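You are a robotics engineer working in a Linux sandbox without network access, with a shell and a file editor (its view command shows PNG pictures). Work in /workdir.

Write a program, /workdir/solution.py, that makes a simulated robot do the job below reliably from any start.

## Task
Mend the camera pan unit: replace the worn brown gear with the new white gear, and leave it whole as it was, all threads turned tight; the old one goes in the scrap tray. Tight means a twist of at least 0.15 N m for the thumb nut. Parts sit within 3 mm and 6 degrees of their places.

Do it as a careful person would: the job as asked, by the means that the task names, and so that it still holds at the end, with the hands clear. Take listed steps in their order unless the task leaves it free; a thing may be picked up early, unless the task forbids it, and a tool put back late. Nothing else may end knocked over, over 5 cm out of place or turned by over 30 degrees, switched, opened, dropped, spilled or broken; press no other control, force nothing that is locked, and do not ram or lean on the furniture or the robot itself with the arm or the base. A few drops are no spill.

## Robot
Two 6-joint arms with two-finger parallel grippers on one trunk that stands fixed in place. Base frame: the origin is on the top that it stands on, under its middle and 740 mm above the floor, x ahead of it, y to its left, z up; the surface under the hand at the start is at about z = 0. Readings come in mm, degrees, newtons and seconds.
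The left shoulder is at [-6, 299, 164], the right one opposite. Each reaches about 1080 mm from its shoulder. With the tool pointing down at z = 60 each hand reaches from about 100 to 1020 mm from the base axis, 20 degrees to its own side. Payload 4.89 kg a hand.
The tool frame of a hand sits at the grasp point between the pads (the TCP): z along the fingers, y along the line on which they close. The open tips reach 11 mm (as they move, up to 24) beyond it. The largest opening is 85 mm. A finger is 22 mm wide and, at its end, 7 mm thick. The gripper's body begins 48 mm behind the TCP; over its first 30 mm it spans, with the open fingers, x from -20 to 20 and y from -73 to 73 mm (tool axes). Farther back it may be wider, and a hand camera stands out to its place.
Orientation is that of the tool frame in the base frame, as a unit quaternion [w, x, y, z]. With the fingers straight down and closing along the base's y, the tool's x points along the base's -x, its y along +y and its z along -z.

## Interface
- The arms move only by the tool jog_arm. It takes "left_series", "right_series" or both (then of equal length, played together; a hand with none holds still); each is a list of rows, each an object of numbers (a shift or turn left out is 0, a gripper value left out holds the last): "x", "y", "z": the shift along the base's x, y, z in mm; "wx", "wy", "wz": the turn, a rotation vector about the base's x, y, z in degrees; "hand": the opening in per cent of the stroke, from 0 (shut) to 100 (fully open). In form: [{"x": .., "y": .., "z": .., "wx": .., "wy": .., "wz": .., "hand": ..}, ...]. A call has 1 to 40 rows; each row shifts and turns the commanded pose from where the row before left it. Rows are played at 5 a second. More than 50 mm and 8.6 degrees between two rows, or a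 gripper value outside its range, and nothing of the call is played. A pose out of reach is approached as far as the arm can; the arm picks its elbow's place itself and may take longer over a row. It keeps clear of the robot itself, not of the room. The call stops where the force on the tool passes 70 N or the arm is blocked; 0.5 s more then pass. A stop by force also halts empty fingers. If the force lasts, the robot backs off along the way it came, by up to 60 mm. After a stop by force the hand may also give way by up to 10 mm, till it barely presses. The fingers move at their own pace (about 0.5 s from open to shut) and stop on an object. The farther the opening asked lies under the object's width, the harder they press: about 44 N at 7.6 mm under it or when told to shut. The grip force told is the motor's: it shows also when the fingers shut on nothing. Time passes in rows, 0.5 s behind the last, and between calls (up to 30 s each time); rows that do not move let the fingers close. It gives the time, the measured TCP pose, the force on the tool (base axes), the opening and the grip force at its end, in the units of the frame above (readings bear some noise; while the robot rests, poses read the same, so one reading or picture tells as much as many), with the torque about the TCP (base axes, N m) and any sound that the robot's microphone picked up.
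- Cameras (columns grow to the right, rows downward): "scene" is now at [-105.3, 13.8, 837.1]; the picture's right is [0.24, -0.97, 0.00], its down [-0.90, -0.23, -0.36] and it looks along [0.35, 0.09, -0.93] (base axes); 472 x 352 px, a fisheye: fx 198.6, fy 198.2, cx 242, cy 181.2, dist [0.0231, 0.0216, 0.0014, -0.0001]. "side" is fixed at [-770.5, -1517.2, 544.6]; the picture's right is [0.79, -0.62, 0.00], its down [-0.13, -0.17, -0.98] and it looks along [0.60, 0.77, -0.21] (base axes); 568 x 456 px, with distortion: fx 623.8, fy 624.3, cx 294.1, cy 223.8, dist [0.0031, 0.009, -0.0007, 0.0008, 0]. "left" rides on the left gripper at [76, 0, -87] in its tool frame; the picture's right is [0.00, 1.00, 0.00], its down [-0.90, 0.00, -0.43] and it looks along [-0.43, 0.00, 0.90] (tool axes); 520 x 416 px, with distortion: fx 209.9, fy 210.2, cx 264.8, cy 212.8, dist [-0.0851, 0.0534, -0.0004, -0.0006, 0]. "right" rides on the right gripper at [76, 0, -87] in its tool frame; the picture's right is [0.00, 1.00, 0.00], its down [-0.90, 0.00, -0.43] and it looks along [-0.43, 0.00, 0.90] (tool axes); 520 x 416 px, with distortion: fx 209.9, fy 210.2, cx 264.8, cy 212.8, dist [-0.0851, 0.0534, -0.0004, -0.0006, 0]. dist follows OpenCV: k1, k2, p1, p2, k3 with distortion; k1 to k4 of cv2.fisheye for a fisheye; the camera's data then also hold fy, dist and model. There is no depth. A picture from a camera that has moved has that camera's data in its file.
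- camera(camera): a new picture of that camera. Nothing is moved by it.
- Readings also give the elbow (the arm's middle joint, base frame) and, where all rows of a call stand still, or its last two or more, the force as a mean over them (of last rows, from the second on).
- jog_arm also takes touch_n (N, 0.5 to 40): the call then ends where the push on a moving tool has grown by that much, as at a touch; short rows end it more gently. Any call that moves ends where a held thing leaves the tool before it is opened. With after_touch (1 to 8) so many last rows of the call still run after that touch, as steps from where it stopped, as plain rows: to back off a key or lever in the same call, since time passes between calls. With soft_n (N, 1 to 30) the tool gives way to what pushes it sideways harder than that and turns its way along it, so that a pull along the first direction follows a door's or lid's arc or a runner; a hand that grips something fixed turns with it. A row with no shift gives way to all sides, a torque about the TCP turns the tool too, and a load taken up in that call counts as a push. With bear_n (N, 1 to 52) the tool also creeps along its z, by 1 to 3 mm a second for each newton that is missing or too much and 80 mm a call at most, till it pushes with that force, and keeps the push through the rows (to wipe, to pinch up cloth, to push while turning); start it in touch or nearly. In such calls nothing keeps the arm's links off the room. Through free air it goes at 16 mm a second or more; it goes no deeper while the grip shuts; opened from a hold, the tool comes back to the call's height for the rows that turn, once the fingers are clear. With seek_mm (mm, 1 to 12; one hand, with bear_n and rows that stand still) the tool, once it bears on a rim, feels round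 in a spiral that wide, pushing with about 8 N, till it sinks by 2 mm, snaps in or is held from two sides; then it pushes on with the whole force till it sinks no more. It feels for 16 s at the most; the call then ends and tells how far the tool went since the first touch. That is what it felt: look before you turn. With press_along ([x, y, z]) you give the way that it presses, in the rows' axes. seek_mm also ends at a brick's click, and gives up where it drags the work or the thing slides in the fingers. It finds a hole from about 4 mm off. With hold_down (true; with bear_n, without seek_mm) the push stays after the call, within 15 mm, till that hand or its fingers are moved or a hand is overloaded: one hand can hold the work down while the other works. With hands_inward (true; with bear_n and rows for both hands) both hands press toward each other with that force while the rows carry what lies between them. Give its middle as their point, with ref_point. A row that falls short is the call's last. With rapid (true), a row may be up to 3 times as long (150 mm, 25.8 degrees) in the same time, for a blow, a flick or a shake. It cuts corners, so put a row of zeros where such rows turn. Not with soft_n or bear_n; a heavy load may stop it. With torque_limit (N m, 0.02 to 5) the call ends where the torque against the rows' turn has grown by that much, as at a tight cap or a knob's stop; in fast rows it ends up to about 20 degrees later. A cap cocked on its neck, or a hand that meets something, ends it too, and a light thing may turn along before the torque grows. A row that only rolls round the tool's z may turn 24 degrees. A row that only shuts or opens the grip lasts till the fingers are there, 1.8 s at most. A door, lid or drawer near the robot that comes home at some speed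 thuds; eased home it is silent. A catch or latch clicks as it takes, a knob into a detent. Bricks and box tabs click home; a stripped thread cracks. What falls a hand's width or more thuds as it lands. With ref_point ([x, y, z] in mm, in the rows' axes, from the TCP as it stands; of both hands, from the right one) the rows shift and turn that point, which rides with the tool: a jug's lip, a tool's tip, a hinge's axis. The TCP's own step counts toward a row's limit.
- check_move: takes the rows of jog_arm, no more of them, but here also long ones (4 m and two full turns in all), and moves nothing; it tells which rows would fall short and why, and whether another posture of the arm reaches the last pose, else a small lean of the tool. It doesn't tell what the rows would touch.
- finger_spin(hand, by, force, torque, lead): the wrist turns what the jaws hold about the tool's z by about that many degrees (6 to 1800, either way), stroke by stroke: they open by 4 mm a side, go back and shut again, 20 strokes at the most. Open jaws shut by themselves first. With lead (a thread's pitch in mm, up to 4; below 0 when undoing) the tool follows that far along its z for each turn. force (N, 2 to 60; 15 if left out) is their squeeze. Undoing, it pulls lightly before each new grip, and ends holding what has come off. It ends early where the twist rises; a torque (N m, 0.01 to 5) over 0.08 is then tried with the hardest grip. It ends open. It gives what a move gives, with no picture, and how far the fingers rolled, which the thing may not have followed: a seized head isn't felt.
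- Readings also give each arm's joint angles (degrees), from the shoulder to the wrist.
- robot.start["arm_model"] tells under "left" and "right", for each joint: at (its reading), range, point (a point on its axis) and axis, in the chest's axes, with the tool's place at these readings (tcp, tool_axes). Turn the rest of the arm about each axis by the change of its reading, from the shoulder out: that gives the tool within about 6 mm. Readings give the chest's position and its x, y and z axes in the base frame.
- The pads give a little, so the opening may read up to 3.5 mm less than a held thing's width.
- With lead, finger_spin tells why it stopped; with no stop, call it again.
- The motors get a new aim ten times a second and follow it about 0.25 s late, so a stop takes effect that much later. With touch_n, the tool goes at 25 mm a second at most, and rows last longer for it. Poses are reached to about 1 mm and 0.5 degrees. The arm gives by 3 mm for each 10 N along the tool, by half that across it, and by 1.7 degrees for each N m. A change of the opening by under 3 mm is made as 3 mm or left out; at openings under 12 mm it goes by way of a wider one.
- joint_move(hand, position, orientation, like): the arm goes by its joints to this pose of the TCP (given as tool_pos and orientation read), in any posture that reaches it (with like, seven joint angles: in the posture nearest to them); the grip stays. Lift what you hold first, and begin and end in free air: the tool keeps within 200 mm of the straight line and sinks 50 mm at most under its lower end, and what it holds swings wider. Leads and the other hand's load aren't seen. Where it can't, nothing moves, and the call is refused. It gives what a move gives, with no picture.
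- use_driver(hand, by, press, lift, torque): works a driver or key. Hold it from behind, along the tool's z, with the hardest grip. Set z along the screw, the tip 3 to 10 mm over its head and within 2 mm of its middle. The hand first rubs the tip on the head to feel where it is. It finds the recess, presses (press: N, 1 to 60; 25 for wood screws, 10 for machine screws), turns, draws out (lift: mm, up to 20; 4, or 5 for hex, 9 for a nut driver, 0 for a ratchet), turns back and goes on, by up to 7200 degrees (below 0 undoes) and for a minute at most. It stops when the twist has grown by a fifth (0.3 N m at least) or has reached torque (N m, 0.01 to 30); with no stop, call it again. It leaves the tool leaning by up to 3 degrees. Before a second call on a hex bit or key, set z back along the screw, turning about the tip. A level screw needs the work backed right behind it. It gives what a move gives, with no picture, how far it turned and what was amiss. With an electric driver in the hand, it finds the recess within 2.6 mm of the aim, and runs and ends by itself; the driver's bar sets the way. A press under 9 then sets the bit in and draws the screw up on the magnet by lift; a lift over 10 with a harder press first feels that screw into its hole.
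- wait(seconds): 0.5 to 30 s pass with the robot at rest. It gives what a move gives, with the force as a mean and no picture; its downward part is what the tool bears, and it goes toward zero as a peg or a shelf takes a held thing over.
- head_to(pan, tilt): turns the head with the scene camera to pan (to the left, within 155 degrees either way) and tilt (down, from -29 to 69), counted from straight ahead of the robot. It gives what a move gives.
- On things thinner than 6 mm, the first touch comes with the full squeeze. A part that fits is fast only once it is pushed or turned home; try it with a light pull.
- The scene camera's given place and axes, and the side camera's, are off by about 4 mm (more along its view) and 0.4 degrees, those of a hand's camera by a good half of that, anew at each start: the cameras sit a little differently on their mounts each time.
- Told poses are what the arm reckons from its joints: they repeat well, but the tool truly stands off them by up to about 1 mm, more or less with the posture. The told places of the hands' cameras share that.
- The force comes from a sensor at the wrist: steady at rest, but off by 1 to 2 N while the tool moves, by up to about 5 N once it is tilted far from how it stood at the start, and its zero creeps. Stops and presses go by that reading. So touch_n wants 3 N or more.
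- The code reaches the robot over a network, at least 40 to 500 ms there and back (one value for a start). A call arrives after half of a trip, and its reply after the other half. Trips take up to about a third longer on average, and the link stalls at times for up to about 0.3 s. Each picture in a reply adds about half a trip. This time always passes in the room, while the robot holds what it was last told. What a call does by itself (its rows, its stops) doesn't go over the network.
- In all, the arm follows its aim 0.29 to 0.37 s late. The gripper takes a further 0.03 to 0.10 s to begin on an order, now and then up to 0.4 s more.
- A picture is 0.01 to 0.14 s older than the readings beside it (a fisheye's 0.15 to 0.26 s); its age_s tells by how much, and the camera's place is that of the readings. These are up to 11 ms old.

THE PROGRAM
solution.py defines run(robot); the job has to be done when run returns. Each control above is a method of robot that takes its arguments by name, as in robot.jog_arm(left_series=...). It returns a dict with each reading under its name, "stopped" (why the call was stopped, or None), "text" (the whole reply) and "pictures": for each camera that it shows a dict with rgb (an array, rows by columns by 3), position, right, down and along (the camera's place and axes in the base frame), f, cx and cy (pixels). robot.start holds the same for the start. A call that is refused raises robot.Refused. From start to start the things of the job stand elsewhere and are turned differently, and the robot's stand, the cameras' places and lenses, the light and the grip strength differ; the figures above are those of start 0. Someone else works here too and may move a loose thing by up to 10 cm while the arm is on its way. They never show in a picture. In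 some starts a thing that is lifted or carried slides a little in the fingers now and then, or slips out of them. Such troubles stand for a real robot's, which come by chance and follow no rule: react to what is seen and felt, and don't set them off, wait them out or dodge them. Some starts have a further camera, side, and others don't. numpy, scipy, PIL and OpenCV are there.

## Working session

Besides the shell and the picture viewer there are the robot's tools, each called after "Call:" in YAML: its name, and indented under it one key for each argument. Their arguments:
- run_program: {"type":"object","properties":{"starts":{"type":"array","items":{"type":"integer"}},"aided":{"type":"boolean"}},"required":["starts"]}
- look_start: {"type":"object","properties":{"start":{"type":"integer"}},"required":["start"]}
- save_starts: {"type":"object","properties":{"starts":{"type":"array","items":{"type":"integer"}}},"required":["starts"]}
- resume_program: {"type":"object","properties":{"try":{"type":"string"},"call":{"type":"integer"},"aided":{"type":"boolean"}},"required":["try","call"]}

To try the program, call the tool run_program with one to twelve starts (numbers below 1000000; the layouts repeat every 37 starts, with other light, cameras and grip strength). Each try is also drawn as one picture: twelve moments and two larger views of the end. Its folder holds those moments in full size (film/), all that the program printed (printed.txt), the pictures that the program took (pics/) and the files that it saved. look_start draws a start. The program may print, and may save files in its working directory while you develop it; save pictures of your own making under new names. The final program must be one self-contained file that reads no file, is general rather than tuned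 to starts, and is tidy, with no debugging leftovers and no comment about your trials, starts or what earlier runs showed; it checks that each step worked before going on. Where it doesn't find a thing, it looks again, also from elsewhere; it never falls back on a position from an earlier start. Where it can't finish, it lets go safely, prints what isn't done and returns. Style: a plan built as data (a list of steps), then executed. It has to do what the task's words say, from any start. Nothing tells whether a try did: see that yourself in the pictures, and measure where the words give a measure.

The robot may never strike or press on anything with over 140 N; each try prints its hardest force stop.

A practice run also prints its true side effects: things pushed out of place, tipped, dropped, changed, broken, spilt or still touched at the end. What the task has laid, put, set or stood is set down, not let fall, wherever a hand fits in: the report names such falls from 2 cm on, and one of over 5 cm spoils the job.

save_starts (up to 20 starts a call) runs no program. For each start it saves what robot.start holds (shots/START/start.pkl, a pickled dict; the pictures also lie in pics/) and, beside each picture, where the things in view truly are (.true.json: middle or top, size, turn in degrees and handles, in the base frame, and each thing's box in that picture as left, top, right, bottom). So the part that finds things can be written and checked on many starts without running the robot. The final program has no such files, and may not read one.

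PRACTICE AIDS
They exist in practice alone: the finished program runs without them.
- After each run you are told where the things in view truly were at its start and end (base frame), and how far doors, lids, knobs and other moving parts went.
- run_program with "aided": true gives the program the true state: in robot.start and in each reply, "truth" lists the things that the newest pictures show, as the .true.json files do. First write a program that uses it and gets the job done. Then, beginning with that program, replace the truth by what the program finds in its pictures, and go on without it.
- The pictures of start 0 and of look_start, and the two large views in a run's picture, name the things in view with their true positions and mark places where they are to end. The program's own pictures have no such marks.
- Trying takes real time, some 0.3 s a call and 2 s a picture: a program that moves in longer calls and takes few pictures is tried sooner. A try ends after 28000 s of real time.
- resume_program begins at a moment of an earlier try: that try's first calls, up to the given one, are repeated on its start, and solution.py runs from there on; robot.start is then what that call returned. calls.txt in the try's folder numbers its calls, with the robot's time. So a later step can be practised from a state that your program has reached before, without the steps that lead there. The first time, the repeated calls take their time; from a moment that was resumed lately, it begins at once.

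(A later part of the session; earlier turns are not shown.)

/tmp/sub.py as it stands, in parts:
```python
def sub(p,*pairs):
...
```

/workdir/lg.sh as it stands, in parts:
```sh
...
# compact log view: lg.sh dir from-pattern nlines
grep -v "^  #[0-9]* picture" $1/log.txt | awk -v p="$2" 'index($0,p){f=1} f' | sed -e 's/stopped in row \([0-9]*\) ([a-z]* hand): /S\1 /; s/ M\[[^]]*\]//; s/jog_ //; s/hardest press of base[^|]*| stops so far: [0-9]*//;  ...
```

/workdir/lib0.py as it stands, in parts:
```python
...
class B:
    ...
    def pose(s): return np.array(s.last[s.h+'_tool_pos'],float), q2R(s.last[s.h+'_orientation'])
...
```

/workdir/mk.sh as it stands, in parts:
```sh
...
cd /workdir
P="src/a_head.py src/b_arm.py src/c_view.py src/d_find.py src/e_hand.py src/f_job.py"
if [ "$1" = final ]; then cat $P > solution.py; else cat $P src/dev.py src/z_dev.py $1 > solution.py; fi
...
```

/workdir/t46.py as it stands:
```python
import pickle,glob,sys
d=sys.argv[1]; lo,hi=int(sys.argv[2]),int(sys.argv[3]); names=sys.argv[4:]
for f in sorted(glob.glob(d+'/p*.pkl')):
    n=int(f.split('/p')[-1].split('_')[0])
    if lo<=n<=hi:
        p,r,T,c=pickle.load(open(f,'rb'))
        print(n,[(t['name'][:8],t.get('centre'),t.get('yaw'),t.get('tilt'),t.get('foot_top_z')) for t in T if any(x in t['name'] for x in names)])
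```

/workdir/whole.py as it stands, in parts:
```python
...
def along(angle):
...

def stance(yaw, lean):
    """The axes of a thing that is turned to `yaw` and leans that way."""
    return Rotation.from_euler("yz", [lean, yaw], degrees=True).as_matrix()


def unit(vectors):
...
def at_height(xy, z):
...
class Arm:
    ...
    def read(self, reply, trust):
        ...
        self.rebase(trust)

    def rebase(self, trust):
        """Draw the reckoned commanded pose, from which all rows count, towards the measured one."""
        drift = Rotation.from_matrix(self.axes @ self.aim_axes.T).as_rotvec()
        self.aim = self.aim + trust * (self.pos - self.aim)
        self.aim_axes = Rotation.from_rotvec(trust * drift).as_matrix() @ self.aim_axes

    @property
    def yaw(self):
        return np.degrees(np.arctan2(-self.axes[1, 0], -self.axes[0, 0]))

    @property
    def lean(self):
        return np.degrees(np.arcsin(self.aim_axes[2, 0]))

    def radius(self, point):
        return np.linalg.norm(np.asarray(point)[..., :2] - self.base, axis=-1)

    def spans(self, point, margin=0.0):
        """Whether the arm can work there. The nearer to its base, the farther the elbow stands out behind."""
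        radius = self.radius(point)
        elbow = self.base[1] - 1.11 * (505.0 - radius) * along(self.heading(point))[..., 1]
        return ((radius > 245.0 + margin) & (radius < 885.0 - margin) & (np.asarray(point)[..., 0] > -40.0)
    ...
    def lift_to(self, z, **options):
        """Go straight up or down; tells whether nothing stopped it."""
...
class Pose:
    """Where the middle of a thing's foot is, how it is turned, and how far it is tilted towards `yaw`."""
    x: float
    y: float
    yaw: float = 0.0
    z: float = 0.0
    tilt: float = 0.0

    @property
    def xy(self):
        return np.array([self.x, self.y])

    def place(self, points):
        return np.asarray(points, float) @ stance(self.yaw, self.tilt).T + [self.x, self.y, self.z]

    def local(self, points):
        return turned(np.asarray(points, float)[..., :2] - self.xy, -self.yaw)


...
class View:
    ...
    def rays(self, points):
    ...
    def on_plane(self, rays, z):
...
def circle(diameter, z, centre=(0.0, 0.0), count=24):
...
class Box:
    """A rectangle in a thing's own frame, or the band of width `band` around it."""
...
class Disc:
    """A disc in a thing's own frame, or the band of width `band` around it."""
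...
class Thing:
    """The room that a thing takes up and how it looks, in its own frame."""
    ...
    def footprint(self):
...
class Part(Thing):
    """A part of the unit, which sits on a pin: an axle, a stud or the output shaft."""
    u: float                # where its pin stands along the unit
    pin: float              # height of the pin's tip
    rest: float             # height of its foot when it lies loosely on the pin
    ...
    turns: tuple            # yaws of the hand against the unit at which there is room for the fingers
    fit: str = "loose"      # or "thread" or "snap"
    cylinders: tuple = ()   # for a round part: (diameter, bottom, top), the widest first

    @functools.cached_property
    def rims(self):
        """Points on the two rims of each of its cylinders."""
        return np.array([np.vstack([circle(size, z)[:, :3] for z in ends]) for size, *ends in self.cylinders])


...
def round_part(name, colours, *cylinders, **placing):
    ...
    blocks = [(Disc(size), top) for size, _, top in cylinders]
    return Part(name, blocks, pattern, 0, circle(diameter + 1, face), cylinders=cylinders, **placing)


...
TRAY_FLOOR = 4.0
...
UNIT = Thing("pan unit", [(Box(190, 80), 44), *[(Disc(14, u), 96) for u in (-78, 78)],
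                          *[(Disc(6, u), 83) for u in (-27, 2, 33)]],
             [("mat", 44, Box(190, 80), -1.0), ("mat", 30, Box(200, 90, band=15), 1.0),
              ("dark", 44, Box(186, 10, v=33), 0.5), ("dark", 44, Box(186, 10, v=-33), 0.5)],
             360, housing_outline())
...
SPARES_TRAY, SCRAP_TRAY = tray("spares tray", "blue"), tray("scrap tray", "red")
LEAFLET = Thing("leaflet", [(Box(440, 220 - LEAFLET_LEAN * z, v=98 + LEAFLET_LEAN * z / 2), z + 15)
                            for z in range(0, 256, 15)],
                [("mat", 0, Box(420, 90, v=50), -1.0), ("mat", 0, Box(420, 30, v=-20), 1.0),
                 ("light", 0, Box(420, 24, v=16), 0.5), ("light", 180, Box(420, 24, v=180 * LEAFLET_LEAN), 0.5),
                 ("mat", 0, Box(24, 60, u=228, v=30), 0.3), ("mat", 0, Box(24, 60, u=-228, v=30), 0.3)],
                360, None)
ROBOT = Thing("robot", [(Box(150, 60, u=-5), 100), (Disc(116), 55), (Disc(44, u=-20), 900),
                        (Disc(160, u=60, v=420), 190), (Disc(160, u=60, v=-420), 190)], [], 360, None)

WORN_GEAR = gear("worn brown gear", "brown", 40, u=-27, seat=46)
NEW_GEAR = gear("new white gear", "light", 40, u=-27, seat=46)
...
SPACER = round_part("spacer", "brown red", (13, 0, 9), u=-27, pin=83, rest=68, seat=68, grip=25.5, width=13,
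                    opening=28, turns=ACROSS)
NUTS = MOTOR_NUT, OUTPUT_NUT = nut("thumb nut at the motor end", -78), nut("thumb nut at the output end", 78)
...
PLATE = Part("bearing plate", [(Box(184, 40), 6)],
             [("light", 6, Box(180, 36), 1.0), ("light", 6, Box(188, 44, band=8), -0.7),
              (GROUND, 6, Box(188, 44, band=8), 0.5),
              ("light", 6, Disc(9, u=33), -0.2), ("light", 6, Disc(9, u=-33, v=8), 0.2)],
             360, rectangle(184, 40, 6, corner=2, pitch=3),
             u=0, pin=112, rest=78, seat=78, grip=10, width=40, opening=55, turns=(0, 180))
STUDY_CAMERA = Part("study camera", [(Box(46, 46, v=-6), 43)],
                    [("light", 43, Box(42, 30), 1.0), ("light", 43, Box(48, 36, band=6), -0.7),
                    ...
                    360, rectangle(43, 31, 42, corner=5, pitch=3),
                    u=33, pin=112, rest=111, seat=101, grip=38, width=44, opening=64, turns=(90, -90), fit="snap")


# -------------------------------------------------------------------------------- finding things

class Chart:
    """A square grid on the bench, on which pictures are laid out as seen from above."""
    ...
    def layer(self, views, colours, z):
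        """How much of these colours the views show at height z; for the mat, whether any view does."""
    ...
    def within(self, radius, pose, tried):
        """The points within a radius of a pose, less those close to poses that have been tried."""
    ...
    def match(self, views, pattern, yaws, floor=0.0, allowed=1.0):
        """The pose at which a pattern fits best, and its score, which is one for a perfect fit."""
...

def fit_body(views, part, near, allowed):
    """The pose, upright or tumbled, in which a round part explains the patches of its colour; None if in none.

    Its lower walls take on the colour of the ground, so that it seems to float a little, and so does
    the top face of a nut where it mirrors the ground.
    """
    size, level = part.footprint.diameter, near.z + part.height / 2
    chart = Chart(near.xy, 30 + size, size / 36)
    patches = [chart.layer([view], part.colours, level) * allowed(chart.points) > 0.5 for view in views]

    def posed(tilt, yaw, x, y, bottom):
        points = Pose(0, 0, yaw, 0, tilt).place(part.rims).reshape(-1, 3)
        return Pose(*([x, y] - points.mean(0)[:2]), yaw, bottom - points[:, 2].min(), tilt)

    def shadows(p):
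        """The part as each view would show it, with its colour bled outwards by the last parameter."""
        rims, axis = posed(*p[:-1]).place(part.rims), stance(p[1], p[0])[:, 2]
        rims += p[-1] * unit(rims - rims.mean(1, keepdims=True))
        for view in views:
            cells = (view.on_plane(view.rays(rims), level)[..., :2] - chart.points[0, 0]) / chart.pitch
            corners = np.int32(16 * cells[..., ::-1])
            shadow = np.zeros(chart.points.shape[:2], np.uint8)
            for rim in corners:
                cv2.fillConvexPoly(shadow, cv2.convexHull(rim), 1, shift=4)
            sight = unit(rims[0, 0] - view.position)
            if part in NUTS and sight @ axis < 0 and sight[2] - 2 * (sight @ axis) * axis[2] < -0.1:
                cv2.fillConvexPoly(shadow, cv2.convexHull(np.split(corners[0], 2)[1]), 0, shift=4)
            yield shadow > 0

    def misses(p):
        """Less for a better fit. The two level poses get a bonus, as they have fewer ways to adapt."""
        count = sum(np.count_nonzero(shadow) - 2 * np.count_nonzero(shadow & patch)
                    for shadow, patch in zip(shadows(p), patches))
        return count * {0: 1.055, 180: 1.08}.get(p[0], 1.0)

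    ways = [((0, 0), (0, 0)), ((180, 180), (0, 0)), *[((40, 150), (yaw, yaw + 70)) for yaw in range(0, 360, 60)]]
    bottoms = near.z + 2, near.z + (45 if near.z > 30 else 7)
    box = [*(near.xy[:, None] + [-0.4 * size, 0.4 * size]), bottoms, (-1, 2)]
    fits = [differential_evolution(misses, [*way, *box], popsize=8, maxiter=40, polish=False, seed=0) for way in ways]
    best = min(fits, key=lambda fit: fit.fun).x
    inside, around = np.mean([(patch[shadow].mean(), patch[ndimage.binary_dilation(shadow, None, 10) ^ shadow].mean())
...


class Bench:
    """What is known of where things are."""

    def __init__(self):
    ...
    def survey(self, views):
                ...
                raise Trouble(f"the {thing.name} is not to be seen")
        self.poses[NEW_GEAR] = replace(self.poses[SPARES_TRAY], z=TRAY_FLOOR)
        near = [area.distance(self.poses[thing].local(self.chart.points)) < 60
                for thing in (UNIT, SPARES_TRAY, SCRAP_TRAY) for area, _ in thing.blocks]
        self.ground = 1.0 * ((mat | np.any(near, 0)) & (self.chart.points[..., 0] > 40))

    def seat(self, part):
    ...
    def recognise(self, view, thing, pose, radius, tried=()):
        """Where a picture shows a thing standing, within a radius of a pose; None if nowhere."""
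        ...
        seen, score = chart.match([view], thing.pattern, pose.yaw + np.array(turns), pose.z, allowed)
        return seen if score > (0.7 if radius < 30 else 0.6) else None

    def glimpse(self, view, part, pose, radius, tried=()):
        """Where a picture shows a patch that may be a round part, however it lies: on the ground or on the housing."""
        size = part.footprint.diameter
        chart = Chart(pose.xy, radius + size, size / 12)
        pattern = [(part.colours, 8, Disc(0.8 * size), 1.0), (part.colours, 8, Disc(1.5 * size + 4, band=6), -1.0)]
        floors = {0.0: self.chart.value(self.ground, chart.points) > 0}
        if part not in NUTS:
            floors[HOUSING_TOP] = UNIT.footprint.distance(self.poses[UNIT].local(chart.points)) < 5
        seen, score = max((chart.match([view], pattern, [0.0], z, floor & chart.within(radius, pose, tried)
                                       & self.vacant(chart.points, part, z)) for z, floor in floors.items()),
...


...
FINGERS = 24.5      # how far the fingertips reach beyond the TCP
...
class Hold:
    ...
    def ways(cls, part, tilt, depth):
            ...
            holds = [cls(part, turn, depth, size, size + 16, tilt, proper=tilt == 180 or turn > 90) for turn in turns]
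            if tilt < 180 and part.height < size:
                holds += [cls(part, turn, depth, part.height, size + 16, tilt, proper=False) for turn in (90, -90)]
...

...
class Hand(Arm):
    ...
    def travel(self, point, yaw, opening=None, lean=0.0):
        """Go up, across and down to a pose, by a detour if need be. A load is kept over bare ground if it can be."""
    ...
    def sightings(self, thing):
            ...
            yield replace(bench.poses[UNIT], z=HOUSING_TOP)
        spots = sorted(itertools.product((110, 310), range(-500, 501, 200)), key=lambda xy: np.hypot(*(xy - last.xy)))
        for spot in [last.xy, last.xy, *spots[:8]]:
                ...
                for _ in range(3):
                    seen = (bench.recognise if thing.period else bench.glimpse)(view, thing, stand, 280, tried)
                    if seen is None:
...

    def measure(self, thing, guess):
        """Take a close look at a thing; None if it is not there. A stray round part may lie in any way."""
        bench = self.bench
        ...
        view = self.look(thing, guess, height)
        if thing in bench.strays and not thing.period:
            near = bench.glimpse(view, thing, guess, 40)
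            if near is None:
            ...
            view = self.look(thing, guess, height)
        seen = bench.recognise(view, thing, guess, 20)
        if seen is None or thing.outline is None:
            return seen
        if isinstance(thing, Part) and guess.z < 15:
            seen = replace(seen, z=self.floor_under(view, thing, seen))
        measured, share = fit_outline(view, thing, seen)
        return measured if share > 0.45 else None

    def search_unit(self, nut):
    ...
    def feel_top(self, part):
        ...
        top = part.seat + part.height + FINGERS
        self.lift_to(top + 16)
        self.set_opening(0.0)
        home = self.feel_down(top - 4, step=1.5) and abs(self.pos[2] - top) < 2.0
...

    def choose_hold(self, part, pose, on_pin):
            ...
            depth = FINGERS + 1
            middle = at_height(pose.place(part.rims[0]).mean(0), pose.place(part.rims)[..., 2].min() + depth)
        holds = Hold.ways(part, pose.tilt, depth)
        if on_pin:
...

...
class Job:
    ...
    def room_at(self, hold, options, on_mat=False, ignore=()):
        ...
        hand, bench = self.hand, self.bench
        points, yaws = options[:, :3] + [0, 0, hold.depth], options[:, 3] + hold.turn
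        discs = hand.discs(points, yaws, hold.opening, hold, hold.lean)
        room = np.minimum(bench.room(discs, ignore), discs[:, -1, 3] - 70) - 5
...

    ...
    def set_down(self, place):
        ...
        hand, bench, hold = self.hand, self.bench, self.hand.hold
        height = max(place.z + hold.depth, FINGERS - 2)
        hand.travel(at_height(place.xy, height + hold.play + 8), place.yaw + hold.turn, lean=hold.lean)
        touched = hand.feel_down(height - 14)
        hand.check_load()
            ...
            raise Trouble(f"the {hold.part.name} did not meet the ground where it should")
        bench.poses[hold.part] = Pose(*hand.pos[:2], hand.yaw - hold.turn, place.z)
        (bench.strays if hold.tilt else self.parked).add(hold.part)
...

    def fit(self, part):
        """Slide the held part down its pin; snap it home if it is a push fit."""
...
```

```bash
cd /workdir && python3 t46.py runs/042_start6 640 800 bearing spacer brass | cut -c1-260; grep -n "#67[0-9] \|#68[89] \|#69[0-9] \|#70[0-9] \|#71[0-3] \|#72[4-9] " runs/042_start6/log.txt | grep -v picture | sed -e 's/jog_ //; s/stopped in row//' | cut -c1-150
```

```text
641 [('brass ou', [194.0, 27.0, 87.0], 110.0, 0, [62.0, 112.0]), ('orange s', [233.0, 73.0, 72.0], -130.0, 0, [68.0, 77.0]), ('bearing ', [316.0, 239.0, 21.0], -88.0, 0, [18.0, 24.0])]
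645 [('brass ou', [194.0, 27.0, 87.0], 110.0, 0, [62.0, 112.0]), ('orange s', [233.0, 73.0, 72.0], -130.0, 0, [68.0, 77.0]), ('bearing ', [316.0, 239.0, 21.0], -88.0, 0, [18.0, 24.0])]
654 [('brass ou', [194.0, 27.0, 87.0], 110.0, 0, [62.0, 112.0]), ('orange s', [233.0, 73.0, 72.0], -130.0, 0, [68.0, 77.0]), ('bearing ', [314.0, 239.0, 21.0], -88.0, 0, [18.0, 24.0])]
655 [('brass ou', [194.0, 27.0, 87.0], 110.0, 0, [62.0, 112.0]), ('orange s', [233.0, 73.0, 72.0], -130.0, 0, [68.0, 77.0]), ('bearing ', [314.0, 239.0, 21.0], -88.0, 0, [18.0, 24.0])]
660 [('brass ou', [194.0, 27.0, 87.0], 110.0, 0, [62.0, 112.0]), ('orange s', [233.0, 73.0, 72.0], -130.0, 0, [68.0, 77.0]), ('bearing ', [314.0, 239.0, 21.0], -88.0, 0, [18.0, 24.0])]
664 [('brass ou', [194.0, 27.0, 87.0], 110.0, 0, [62.0, 112.0]), ('orange s', [233.0, 73.0, 72.0], -130.0, 0, [68.0, 77.0]), ('bearing ', [314.0, 239.0, 21.0], -88.0, 0, [18.0, 24.0])]
675 [('brass ou', [194.0, 27.0, 87.0], 110.0, 0, [62.0, 112.0]), ('orange s', [233.0, 73.0, 72.0], -130.0, 0, [68.0, 77.0]), ('bearing ', [221.0, 58.0, 146.0], -130.0, 1, [142.0, 150.0])]
697 [('brass ou', [194.0, 27.0, 87.0], 110.0, 0, [62.0, 112.0]), ('orange s', [233.0, 73.0, 72.0], -130.0, 0, [68.0, 77.0]), ('bearing ', [221.0, 60.0, 109.0], -131.0, 9, [92.0, 126.0])]
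700 [('brass ou', [194.0, 27.0, 87.0], 110.0, 0, [62.0, 112.0]), ('orange s', [233.0, 73.0, 72.0], -130.0, 0, [68.0, 77.0]), ('bearing ', [221.0, 60.0, 109.0], -131.0, 9, [92.0, 126.0])]
710 [('brass ou', [195.0, 27.0, 87.0], 110.0, 0, [62.0, 112.0]), ('orange s', [233.0, 73.0, 72.0], -130.0, 0, [68.0, 77.0]), ('bearing ', [223.0, 59.0, 172.0], -131.0, 6, [162.0, 182.0])]
733 [('brass ou', [195.0, 26.0, 87.0], 110.0, 0, [62.0, 112.0]), ('orange s', [233.0, 73.0, 72.0], -130.0, 0, [68.0, 77.0]), ('bearing ', [167.0, 130.0, 14.0], -142.0, 8, [0.0, 29.0])]
736 [('brass ou', [195.0, 26.0, 87.0], 110.0, 0, [62.0, 112.0]), ('orange s', [233.0, 73.0, 72.0], -130.0, 0, [68.0, 77.0]), ('bearing ', [167.0, 130.0, 14.0], -142.0, 8, [0.0, 29.0])]
933:  #670 1685s l [312.3, 230.9, 184.7] yaw -88.2 F[0.6, 0.1, -2.6] M[0.0, 0.1, -0.05] w39.4  
935:  #672 1687s l [260.2, 201.2, 185.0] yaw -97.5 F[0.3, 0.4, -2.1] M[-0.01, 0.06, -0.03] w39.4  
936:  #673 1690s l [215.0, 52.1, 184.2] yaw -130.2 F[0.7, 0.4, -2.1] M[-0.02, 0.14, -0.03] w39.4  
937:  #674 1691s l [215.5, 51.8, 148.5] yaw -130.2 F[0.6, -0.2, -2.0] M[0.05, 0.1, -0.04] w39.4  
940:  #676 1693s l [215.3, 51.9, 144.4] yaw -130.2 F[0.3, -0.1, -1.8] M[0.03, 0.07, -0.02] w39.4  
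941:  #677 1700s l [215.6, 51.2, 117.5] yaw -130.2 F[0.5, 0.5, -0.3] M[-0.07, 0.11, -0.02] w39.4 {'touch_n': 3.5}  30 (left hand): TOUCH
942:  #678 1703s l [215.9, 51.4, 117.1] yaw -130.2 F[0.2, 0.5, 1.5] M[-0.15, 0.12, -0.02] w39.4 {'bear_n': 4, 'soft_n': 1} 
943:  #679 1704s l [215.8, 51.5, 116.9] yaw -130.3 F[0.0, 0.0, -1.1] M[0.0, 0.04, -0.03] w39.4 {'touch_n': 3.5}  3 (left hand): TOUCH
952:  #688 1727s l [215.9, 51.9, 112.0] yaw -130.5 F[1.6, -0.7, 6.5] M[0.06, 0.1, -0.07] w39.4 {'bear_n': 8, 'soft_n': 1} 
953:  #689 1729s l [215.9, 51.9, 112.0] yaw -130.3 F[0.3, -0.5, -1.0] M[0.1, 0.06, -0.02] w55.1  
954:  #690 1731s l [215.8, 51.7, 121.4] yaw -130.3 F[0.5, 0.0, -1.4] M[0.03, 0.07, -0.05] w55.1  
955:  #691 1733s l [215.8, 51.8, 121.6] yaw -130.3 F[0.5, 0.0, -0.7] M[0.02, 0.08, -0.04] w39.4  
956:  #692 1734s l [215.9, 51.7, 121.6] yaw -130.3 F[0.5, -0.2, -0.7] M[0.06, 0.09, -0.05] w39.4 {'touch_n': 3.5}  3 (left hand): TOUCH
957:  #693 1736s l [215.4, 52.1, 184.5] yaw -130.3 F[0.4, -0.4, -2.2] M[0.07, 0.07, -0.06] w39.4  
961:  #694 1738s l [215.6, 52.0, 184.6] yaw -130.3 F[0.4, -0.5, -1.0] M[0.11, 0.05, -0.04] w53.0  
963:  #696 1742s l [273.9, 2.8, 174.0] yaw -40.2 F[-0.1, 0.2, -0.9] M[0.0, 0.0, -0.02] w53.0  
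970:  #699 1744s l [273.9, 2.8, 174.1] yaw -40.3 F[-0.1, 0.4, -1.0] M[-0.02, -0.01, -0.03] w53.0  
976:  #702 1750s l [215.8, 51.9, 184.8] yaw -130.5 F[0.5, -0.4, -1.0] M[0.1, 0.09, -0.04] w56.4  
977:  #703 1755s l [216.1, 51.9, 88.7] yaw -130.3 F[0.0, -0.4, -0.2] M[0.08, 0.02, -0.02] w56.4 {'touch_n': 5.0} 
979:  #704 1757s l [216.5, 51.5, 89.0] yaw -130.3 F[2.2, -1.7, 0.2] M[-0.04, 0.07, -0.02] w39.4  
980:  #705 1760s l [215.2, 52.4, 124.7] yaw -130.3 F[0.0, 0.1, -2.3] M[0.01, 0.02, -0.04] w40.1  
981:  #706 1762s l [215.6, 52.4, 185.6] yaw -130.3 F[0.5, -0.2, -2.3] M[0.07, 0.09, -0.04] w40.1  
983:  #708 1764s l [215.6, 52.5, 185.4] yaw -130.3 F[0.2, -0.1, -2.5] M[0.06, 0.04, -0.03] w40.1  
984:  #709 1765s l [215.9, 52.2, 148.9] yaw -130.3 F[0.7, -0.1, -2.2] M[0.05, 0.11, -0.02] w40.1  
987:  #711 1767s l [215.7, 52.2, 144.1] yaw -130.3 F[0.6, -0.3, -1.2] M[0.07, 0.12, -0.04] w40.1  
988:  #712 1776s l [215.9, 52.0, 104.8] yaw -130.3 F[0.5, -0.1, -1.4] M[0.04, 0.09, -0.03] w40.1 {'touch_n': 3.5} 
989:  #713 1779s l [215.5, 51.9, 98.0] yaw -130.3 F[0.5, 0.1, -0.3] M[0.03, 0.09, -0.04] w40.1 {'touch_n': 3.5}  9 (left hand): TOUCH
1000:  #724 1806s l [213.9, 54.5, 92.1] yaw -130.3 F[-0.5, 0.4, 5.3] M[0.08, 0.09, -0.04] w40.5 {'bear_n': 8, 'soft_n': 1} 
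1001:  #725 1808s l [213.9, 54.4, 92.5] yaw -130.3 F[0.3, 0.1, -0.9] M[0.02, 0.06, -0.02] w55.8  
1002:  #726 1809s l [213.1, 55.2, 121.5] yaw -130.3 F[0.4, 0.0, -1.0] M[0.02, 0.08, -0.05] w55.8  
1003:  #727 1812s l [213.0, 54.9, 121.8] yaw -130.5 F[0.8, 0.0, -0.9] M[0.05, 0.1, -0.07] w40.1  
1004:  #728 1813s l [213.1, 54.9, 121.8] yaw -130.5 F[1.0, 0.4, -0.6] M[-0.01, 0.13, -0.07] w40.1 {'touch_n': 3.5}  3 (left hand): TOUCH
1005:  #729 1815s l [213.0, 55.1, 185.5] yaw -130.3 F[0.8, 0.0, -1.8] M[0.02, 0.12, -0.06] w40.1  
```

```bash
cd /workdir && grep -h -H "plate_shift" runs/03[3-9]*/log.txt runs/04*/log.txt | awk '{v=$NF; printf "%s:%.1f ", substr($1,6,index($1,"/log")-6), v} END{print ""}' | fold -w 200; cat t41.py | head -50; cat data.py
```

```text
033_start21:-1.1 034_start12:-0.1 034_start15:-0.6 034_start19:-0.0 034_start33:0.1 034_start4:0.9 035_start30:0.1 035_start30:-2.0 035_start36:1.1 035_start6:0.3 036_start200:-0.9 036_start200:0.4 03
6_start201:-1.6 036_start202:0.3 036_start203:0.1 036_start204:-0.3 036_start204:-1.0 036_start204:-0.5 036_start205:0.4 036_start206:-2.2 036_start207:0.0 036_start208:-1.0 036_start209:-0.2 036_star
t210:0.6 036_start210:-1.8 036_start211:-1.4 038_start222:1.1 038_start224:-0.8 038_start225:-0.9 038_start226:0.0 038_start227:-0.1 038_start228:-0.9 038_start229:0.6 038_start230:-1.5 038_start231:-
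2.0 038_start232:-1.1 038_start233:-1.1 038_start234:1.0 041_start250:1.5 041_start255:-1.3 042_start0:0.3 042_start0:-0.2 042_start13:-1.7 042_start15:-1.1 042_start19:1.4 042_start2:-1.8 042_start21
:-0.7 042_start23:0.1 042_start6:0.0 042_start6:0.0 042_start8:1.0 
from ov import *
import re,sys
def cases(d):
    """(part, near, result, files, truth) for each body fit in a run"""
    L=open(d+'/log.txt').read().split('\n'); pics=[]; mounts={}; out=[]
    for l in L:
        m=re.match(r"\s+#(\d+) picture (left|right)",l)
        if m: pics.append(int(m[1]))
        m=re.search(r"calibrate\s+\('(\w+)', (\[[^]]*\])",l)
        if m: mounts[m[1]]=np.array(eval(m[2]))
        m=re.match(r"\s+body (.*) near \((\S+) (\S+) yaw \S+ z (\S+)\) -> .* unit \((\S+) (\S+) yaw (\S+)",l)
        if m:
            part=[p for p in (MOTOR_NUT,OUTPUT_NUT,SPACER,NEW_GEAR,BLUE_GEAR,BRASS_GEAR,WORN_GEAR) if p.name==m[1]][0]
            near=Pose(float(m[2]),float(m[3]),0,float(m[4])); U=Pose(*map(float,m.groups()[4:]))
            vs=[hv(pic(d,n),mounts[load(pic(d,n))[3]]) for n in pics[-3:]]
            nm=part.name.replace('new ','').split(' at ')[0]
            T=[t for v in vs for t in v.T if nm in t['name'] and np.linalg.norm(t['centre'][:2]-near.xy)<25]
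            out.append((part,near,U,vs,T[-1] if T else None))
    return out
def tile(v,part,near,pose,half=28,sc=3):
    z=near.z+part.height/2; P=Pose(near.x,near.y)
    a=rect(v,P,z,half,half,sc)
    U,V=np.meshgrid(np.arange(-half,half,1/sc),np.arange(half,-half,-1/sc))
    m=np.nan_to_num(v.sample(P.place(np.stack([U,V,0*U+z],-1)),sum(v.colours[c] for c in part.colours.split())))>.5
    cv2.drawContours(a,cv2.findContours(m.astype(np.uint8),cv2.RETR_LIST,cv2.CHAIN_APPROX_NONE)[0],-1,(255,0,255),1)
    if pose:
        for rim in pose.place(part.rims):
            q=P.local(v.on_plane(v.rays(rim),z)); q=np.int32(np.c_[(q[:,0]+half)*sc,(half-q[:,1])*sc])
            cv2.polylines(a,[cv2.convexHull(q)],True,(0,255,255),1)
    return a
if __name__=='__main__':
    ims=[]
    for d in sys.argv[1:]:
        for part,near,U,vs,T in cases(d):
            if T is None or T['tilt'] in (0,180): continue
            pose=fit_body(vs,part,near,lambda p:True)
            print(d,part.name,T['centre'],T['tilt'],pose and (round(pose.tilt),round(pose.yaw)))
            ims+=[tile(v,part,near,pose) for v in vs]
    grid(ims,6)
import glob,pickle,cv2,numpy as np,os
def load(f):
    p,L,T,h=pickle.load(open(f,'rb'))
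    if 'png' in p: p=dict(p); p['rgb']=cv2.imdecode(p.pop('png'),1)
    return p,L,T,h
SURVEY={int(d.split('start')[1]):d for d in sorted(glob.glob('runs/01[5-8]_start*'))}
def shots(d,tag): return sorted(glob.glob(d+'/p*_%s.pkl'%tag))
def known(d):
    K={}
    for f in sorted(glob.glob(d+'/p*.pkl'))[::-1]:
        for t in pickle.load(open(f,'rb'))[2]: K[t['name']]=t
    return K
```

```bash
cd /workdir && cat > ed1.py <<'EOF'
from sub import sub
sub('src/a_head.py',
('''def stance(yaw, lean):
    """The axes of a thing that is turned to `yaw` and leans that way."""
    return Rotation.from_euler("yz", [lean, yaw], degrees=True).as_matrix()
''','''def stance(yaw, lean, spin=0.0):
    """The axes of a thing that is turned to `yaw`, leans that way, and is then spun about its own z."""
    return Rotation.from_euler("zyz", [spin, lean, yaw], degrees=True).as_matrix()
'''))
sub('src/c_view.py',
('''    tilt: float = 0.0

''','''    tilt: float = 0.0
    spin: float = 0.0

'''),
('stance(self.yaw, self.tilt).T','stance(self.yaw, self.tilt, self.spin).T'))
sub('src/d_find.py',
('''    @property
    def reach(self):
        return np.hypot(self.u, self.v) + self.diameter / 2 + self.band
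''','''    @property
    def width(self):
        return self.diameter

    @property
    def reach(self):
        return np.hypot(self.u, self.v) + self.diameter / 2 + self.band
'''),
('''    fit: str = "loose"      # or "thread" or "snap"
    cylinders: tuple = ()   # for a round part: (diameter, bottom, top), the widest first

    @functools.cached_property
    def rims(self):
        """Points on the two rims of each of its cylinders."""
        return np.array([np.vstack([circle(size, z)[:, :3] for z in ends]) for size, *ends in self.cylinders])
''','''    body: list              # its convex pieces, the main one first
    lies: list              # the ways in which it can come to rest: (least tilt, greatest tilt, spin)
    trim: str = ""          # colours of its further pieces, if they differ from those of the main one
    fit: str = "loose"      # or "thread" or "snap"

    @property
    def middle(self):
        return np.array([self.footprint.u, self.footprint.v, self.body[0][:, 2].mean()])


def prism(bottom, top, width, length=0.0, corner=3.0):
    """Points on the lower and on the upper rim of a cylinder, or of a block with rounded corners."""
    outward = along(np.arange(7.5, 360, 15))
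    rim = corner * outward + np.sign(outward) * [length / 2 - corner, width / 2 - corner] if length else outward * width / 2
    return np.vstack([at_height(rim, bottom), at_height(rim, top)])
'''),
('''    return Part(name, blocks, pattern, 0, circle(diameter + 1, face), cylinders=cylinders, **placing)
''','''    return Part(name, blocks, pattern, 0, circle(diameter + 1, face), lies=[(0, 0, 0), (180, 180, 0), (40, 150, 0)],
                body=[prism(bottom, top, size) for size, bottom, top in cylinders], **placing)
'''),
('''                        (Disc(160, u=60, v=420), 190), (Disc(160, u=60, v=-420), 190)], [], 360, None)
''','''                        (Disc(160, u=60, v=420), 190), (Disc(160, u=60, v=-420), 190)], [], 360, None)
WALL = Thing("wall", [(Box(1000, 4000, u=500), 2000)], [], 360, None)
'''),
('''opening=55, turns=(0, 180))
STUDY_CAMERA = Part("study camera", [(Box(46, 46, v=-6), 43)],''','''opening=55, turns=(0, 180),
             body=[prism(0, 6, 40, 184)], lies=[(0, 0, 0), (4, 30, 0)])
LENS = prism(-29, -15, 22)[:, [0, 2, 1]] + [0, 0, 26]
STUDY_CAMERA = Part("study camera", [(Box(44, 44, v=-7), 43)],'''),
('''opening=64, turns=(90, -90), fit="snap")
''','''opening=64, turns=(90, -90),
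                    body=[prism(9, 43, 30, 44), prism(0, 9, 19), LENS], trim="dark", fit="snap",
                    lies=[(0, 0, 0), (180, 180, 0), *[(35, 100, spin) for spin in range(0, 360, 90)]])
'''))
s=open('src/d_find.py').read()
a=s.index('def fit_body'); b=s.index('class Bench')
s=s[:a]+'''def fit_body(views, part, near, allowed):
    """The pose, upright or tumbled, in which a part explains the patches of its colours; None if in none.

    Its lower walls take on the colour of the ground, so that it seems to float a little, and so does
    the top face of a nut where it mirrors the ground.
    """
    size, level = part.footprint.width, near.z + part.height / 2
    chart = Chart(near.xy, 30 + size / 2 + part.footprint.reach, size / 36)
    marks = [1] + [2 if part.trim else 1] * (len(part.body) - 1)
    patches = [sum(np.uint8(mark) * (chart.layer([view], colours, level) * allowed(chart.points) > 0.5)
                   for mark, colours in enumerate((part.colours, part.trim), 1) if colours) for view in views]

    def posed(tilt, spin, yaw, x, y, bottom):
        points = Pose(0, 0, yaw, 0, tilt, spin).place(part.body).reshape(-1, 3)
        return Pose(*([x, y] - points.mean(0)[:2]), yaw, bottom - points[:, 2].min(), tilt, spin)

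    def shadows(p):
        """The part as each view would show it, with its colour bled outwards by the last parameter."""
        pieces, axis = posed(*p[:-1]).place(part.body), stance(p[2], p[0])[:, 2]
        middles = pieces.mean(1)
        pieces += p[-1] * unit(pieces - middles[:, None])
        for view in views:
            cells = (view.on_plane(view.rays(pieces), level)[..., :2] - chart.points[0, 0]) / chart.pitch
            corners = np.int32(16 * cells[..., ::-1])
            shadow = np.zeros(chart.points.shape[:2], np.uint8)
            for i in np.argsort(-np.linalg.norm(middles - view.position, axis=1)):
                cv2.fillConvexPoly(shadow, cv2.convexHull(corners[i]), marks[i], shift=4)
            sight = unit(middles[0] - view.position)
            if part in NUTS and sight @ axis < 0 and sight[2] - 2 * (sight @ axis) * axis[2] < -0.1:
                cv2.fillConvexPoly(shadow, cv2.convexHull(np.split(corners[0], 2)[1]), 0, shift=4)
            yield shadow

    def misses(p):
        """Less for a better fit. The two level poses get a bonus, as they have fewer ways to adapt."""
        count = sum(np.count_nonzero(shadow) - 2 * np.count_nonzero(shadow & patch)
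                    for shadow, patch in zip(shadows(p), patches))
        return count * {0: 1.055, 180: 1.08}.get(p[0], 1.0)

    sectors = [(yaw, yaw + 70) for yaw in range(0, 360, 60)]
    ways = [((least, most), (spin, spin), yaws) for least, most, spin in part.lies
            for yaws in (sectors if part.period or least < most else [(0, 0)])]
    propped = near.z > 30 or part is PLATE
    box = [*(near.xy[:, None] + [-0.4 * size, 0.4 * size]), (near.z + 2, near.z + (45 if propped else 7)), (-1, 2)]
    fits = [differential_evolution(misses, [*way, *box], popsize=8, maxiter=40, polish=False, seed=0) for way in ways]
    best = min(fits, key=lambda fit: fit.fun).x
    drawn, patches = np.array(list(shadows(best))), np.array(patches)
    around = ndimage.binary_dilation(drawn, iterations=10, axes=(1, 2)) & (drawn == 0)
    if (drawn == patches)[drawn > 0].mean() < 0.6 or (patches[around] == 1).mean() > 0.3:
        return None
    tilt, spin, yaw, x, y, bottom, _ = best
    if part is SPACER and tilt > 90:
        tilt, yaw = 180 - tilt, yaw + 180
    return posed(tilt, spin, yaw, x, y, max(bottom - 3, near.z) if propped else near.z)


'''+s[b:]
open('src/d_find.py','w').write(s)
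sub('src/d_find.py',
('''        self.poses[NEW_GEAR] = replace(self.poses[SPARES_TRAY], z=TRAY_FLOOR)
''','''        self.poses[NEW_GEAR] = replace(self.poses[SPARES_TRAY], z=TRAY_FLOOR)
        side = np.sign(self.poses[LEAFLET].x)
        edge = np.percentile((side * self.chart.points[..., 0] * mat).max(0), 75)
        self.poses[WALL] = Pose(side * edge, 0.0, 90 - 90 * side)
'''),
('''        return seen if score > (0.7 if radius < 30 else 0.6) else None
''','''        return seen if score > (0.6 if radius >= 30 else 0.8 if isinstance(thing, Part) else 0.7) else None
'''),
('''may be a round part, however it lies: on the ground or on the housing."""
        size = part.footprint.diameter
        chart = Chart(pose.xy, radius + size, size / 12)
        pattern = [(part.colours, 8, Disc(0.8 * size), 1.0), (part.colours, 8, Disc(1.5 * size + 4, band=6), -1.0)]
''','''may be a part, however it lies: on the ground or on the housing."""
        size, level = part.footprint.width, max(part.middle[2], 8.0)
        chart = Chart(pose.xy, radius + size / 2 + part.footprint.reach, size / 12)
        core, around, yaws = Disc(0.8 * size), Disc(1.5 * size + 4, band=6), [0.0]
        if part is PLATE:
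            core, around, yaws = Box(180, 36), Box(204, 52, band=10), range(0, 180, 5)
        pattern = [(part.colours, level, core, 1.0), (part.colours, level, around, -1.0)]
'''),
('''chart.match([view], pattern, [0.0], z, floor & chart.within(radius, pose, tried)''','''chart.match([view], pattern, yaws, z, floor & chart.within(radius, pose, tried)'''))
sub('src/e_hand.py',
('''            size = part.footprint.diameter
            turns = range(0, 360, 10) if tilt == 180 else (180, 168, 192, 0, 12, -12)
''','''            size = part.footprint.width
            if part.period:
                turns = range(0, 360, 90 if tilt == 180 else 180)
            else:
                turns = range(0, 360, 10) if tilt == 180 else (180, 168, 192, 0, 12, -12)
'''),
('if tilt < 180 and part.height < size:','if tilt < 180 and part.height < size and part is not PLATE:'),
('''        spots = sorted(itertools''','''        spot_it = bench.glimpse if isinstance(thing, Part) else bench.recognise
        spots = sorted(itertools'''),
('seen = (bench.recognise if thing.period else bench.glimpse)(view, thing, stand, 280, tried)','seen = spot_it(view, thing, stand, 280, tried)'),
('A stray round part may lie in any way.','A stray part may lie in any way.'),
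('''        if thing in bench.strays and not thing.period:
''','''        stray = isinstance(thing, Part) and thing in bench.strays
        if stray:
'''),
('''        seen = bench.recognise(view, thing, guess, 20)
''','''        seen = bench.recognise(view, thing, guess, 30 if stray else 20)
'''),
('guess.z < 15:','guess.z < 10:'),
('''        return measured if share > 0.45 else None
''','''        return measured if share > (0.45 if stray or thing is UNIT else 0.7) else None
'''),
('''        self.lift_to(top + 16)
''','''        self.lift_to(top + part.pin - part.seat + 6)
'''),
('''            middle = at_height(pose.place(part.rims[0]).mean(0), pose.place(part.rims)[..., 2].min() + depth)
''','''            middle = at_height(pose.place(part.middle), pose.place(part.body)[..., 2].min() + depth)
'''))
sub('src/f_job.py',
('''        points, yaws = options[:, :3] + [0, 0, hold.depth], options[:, 3] + hold.turn
''','''        yaws = options[:, 3] + hold.turn
        points = options[:, :3] + at_height(hold.shift * along(yaws), hold.depth)
'''),
('''        height = max(place.z + hold.depth, FINGERS - 2)
        hand.travel(at_height(place.xy, height + hold.play + 8), place.yaw + hold.turn, lean=hold.lean)
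''','''        height, yaw = max(place.z + hold.depth, FINGERS - 2), place.yaw + hold.turn
        hand.travel(at_height(place.xy + hold.shift * along(yaw), height + hold.play + 8), yaw, lean=hold.lean)
'''),
('Pose(*hand.pos[:2], hand.yaw - hold.turn, place.z)','Pose(*(hand.pos[:2] - hold.shift * along(yaw)), hand.yaw - hold.turn, place.z)'))
EOF
python3 ed1.py && ./mk.sh && python3 -c "import scipy; print(scipy.__version__)"; grep -n "rims\|cylinders" src/*.py mc.py mock.py | head; awk 'length>120' whole.py
```

```text
1651 solution.py
1.16.1
src/d_find.py:121:    rims = [Box(140, 4, v=v) for v in (-58, 58)] + [Box(4, 120, u=u) for u in (-68, 68)]
src/d_find.py:124:    return Thing(name, [(rim, 18) for rim in rims], pattern, 180, None)
src/d_find.py:127:def round_part(name, colours, *cylinders, **placing):
src/d_find.py:128:    diameter, _, face = cylinders[0]
src/d_find.py:131:    blocks = [(Disc(size), top) for size, _, top in cylinders]
src/d_find.py:133:                body=[prism(bottom, top, size) for size, bottom, top in cylinders], **placing)
    rim = corner * outward + np.sign(outward) * [length / 2 - corner, width / 2 - corner] if length else outward * width / 2
```

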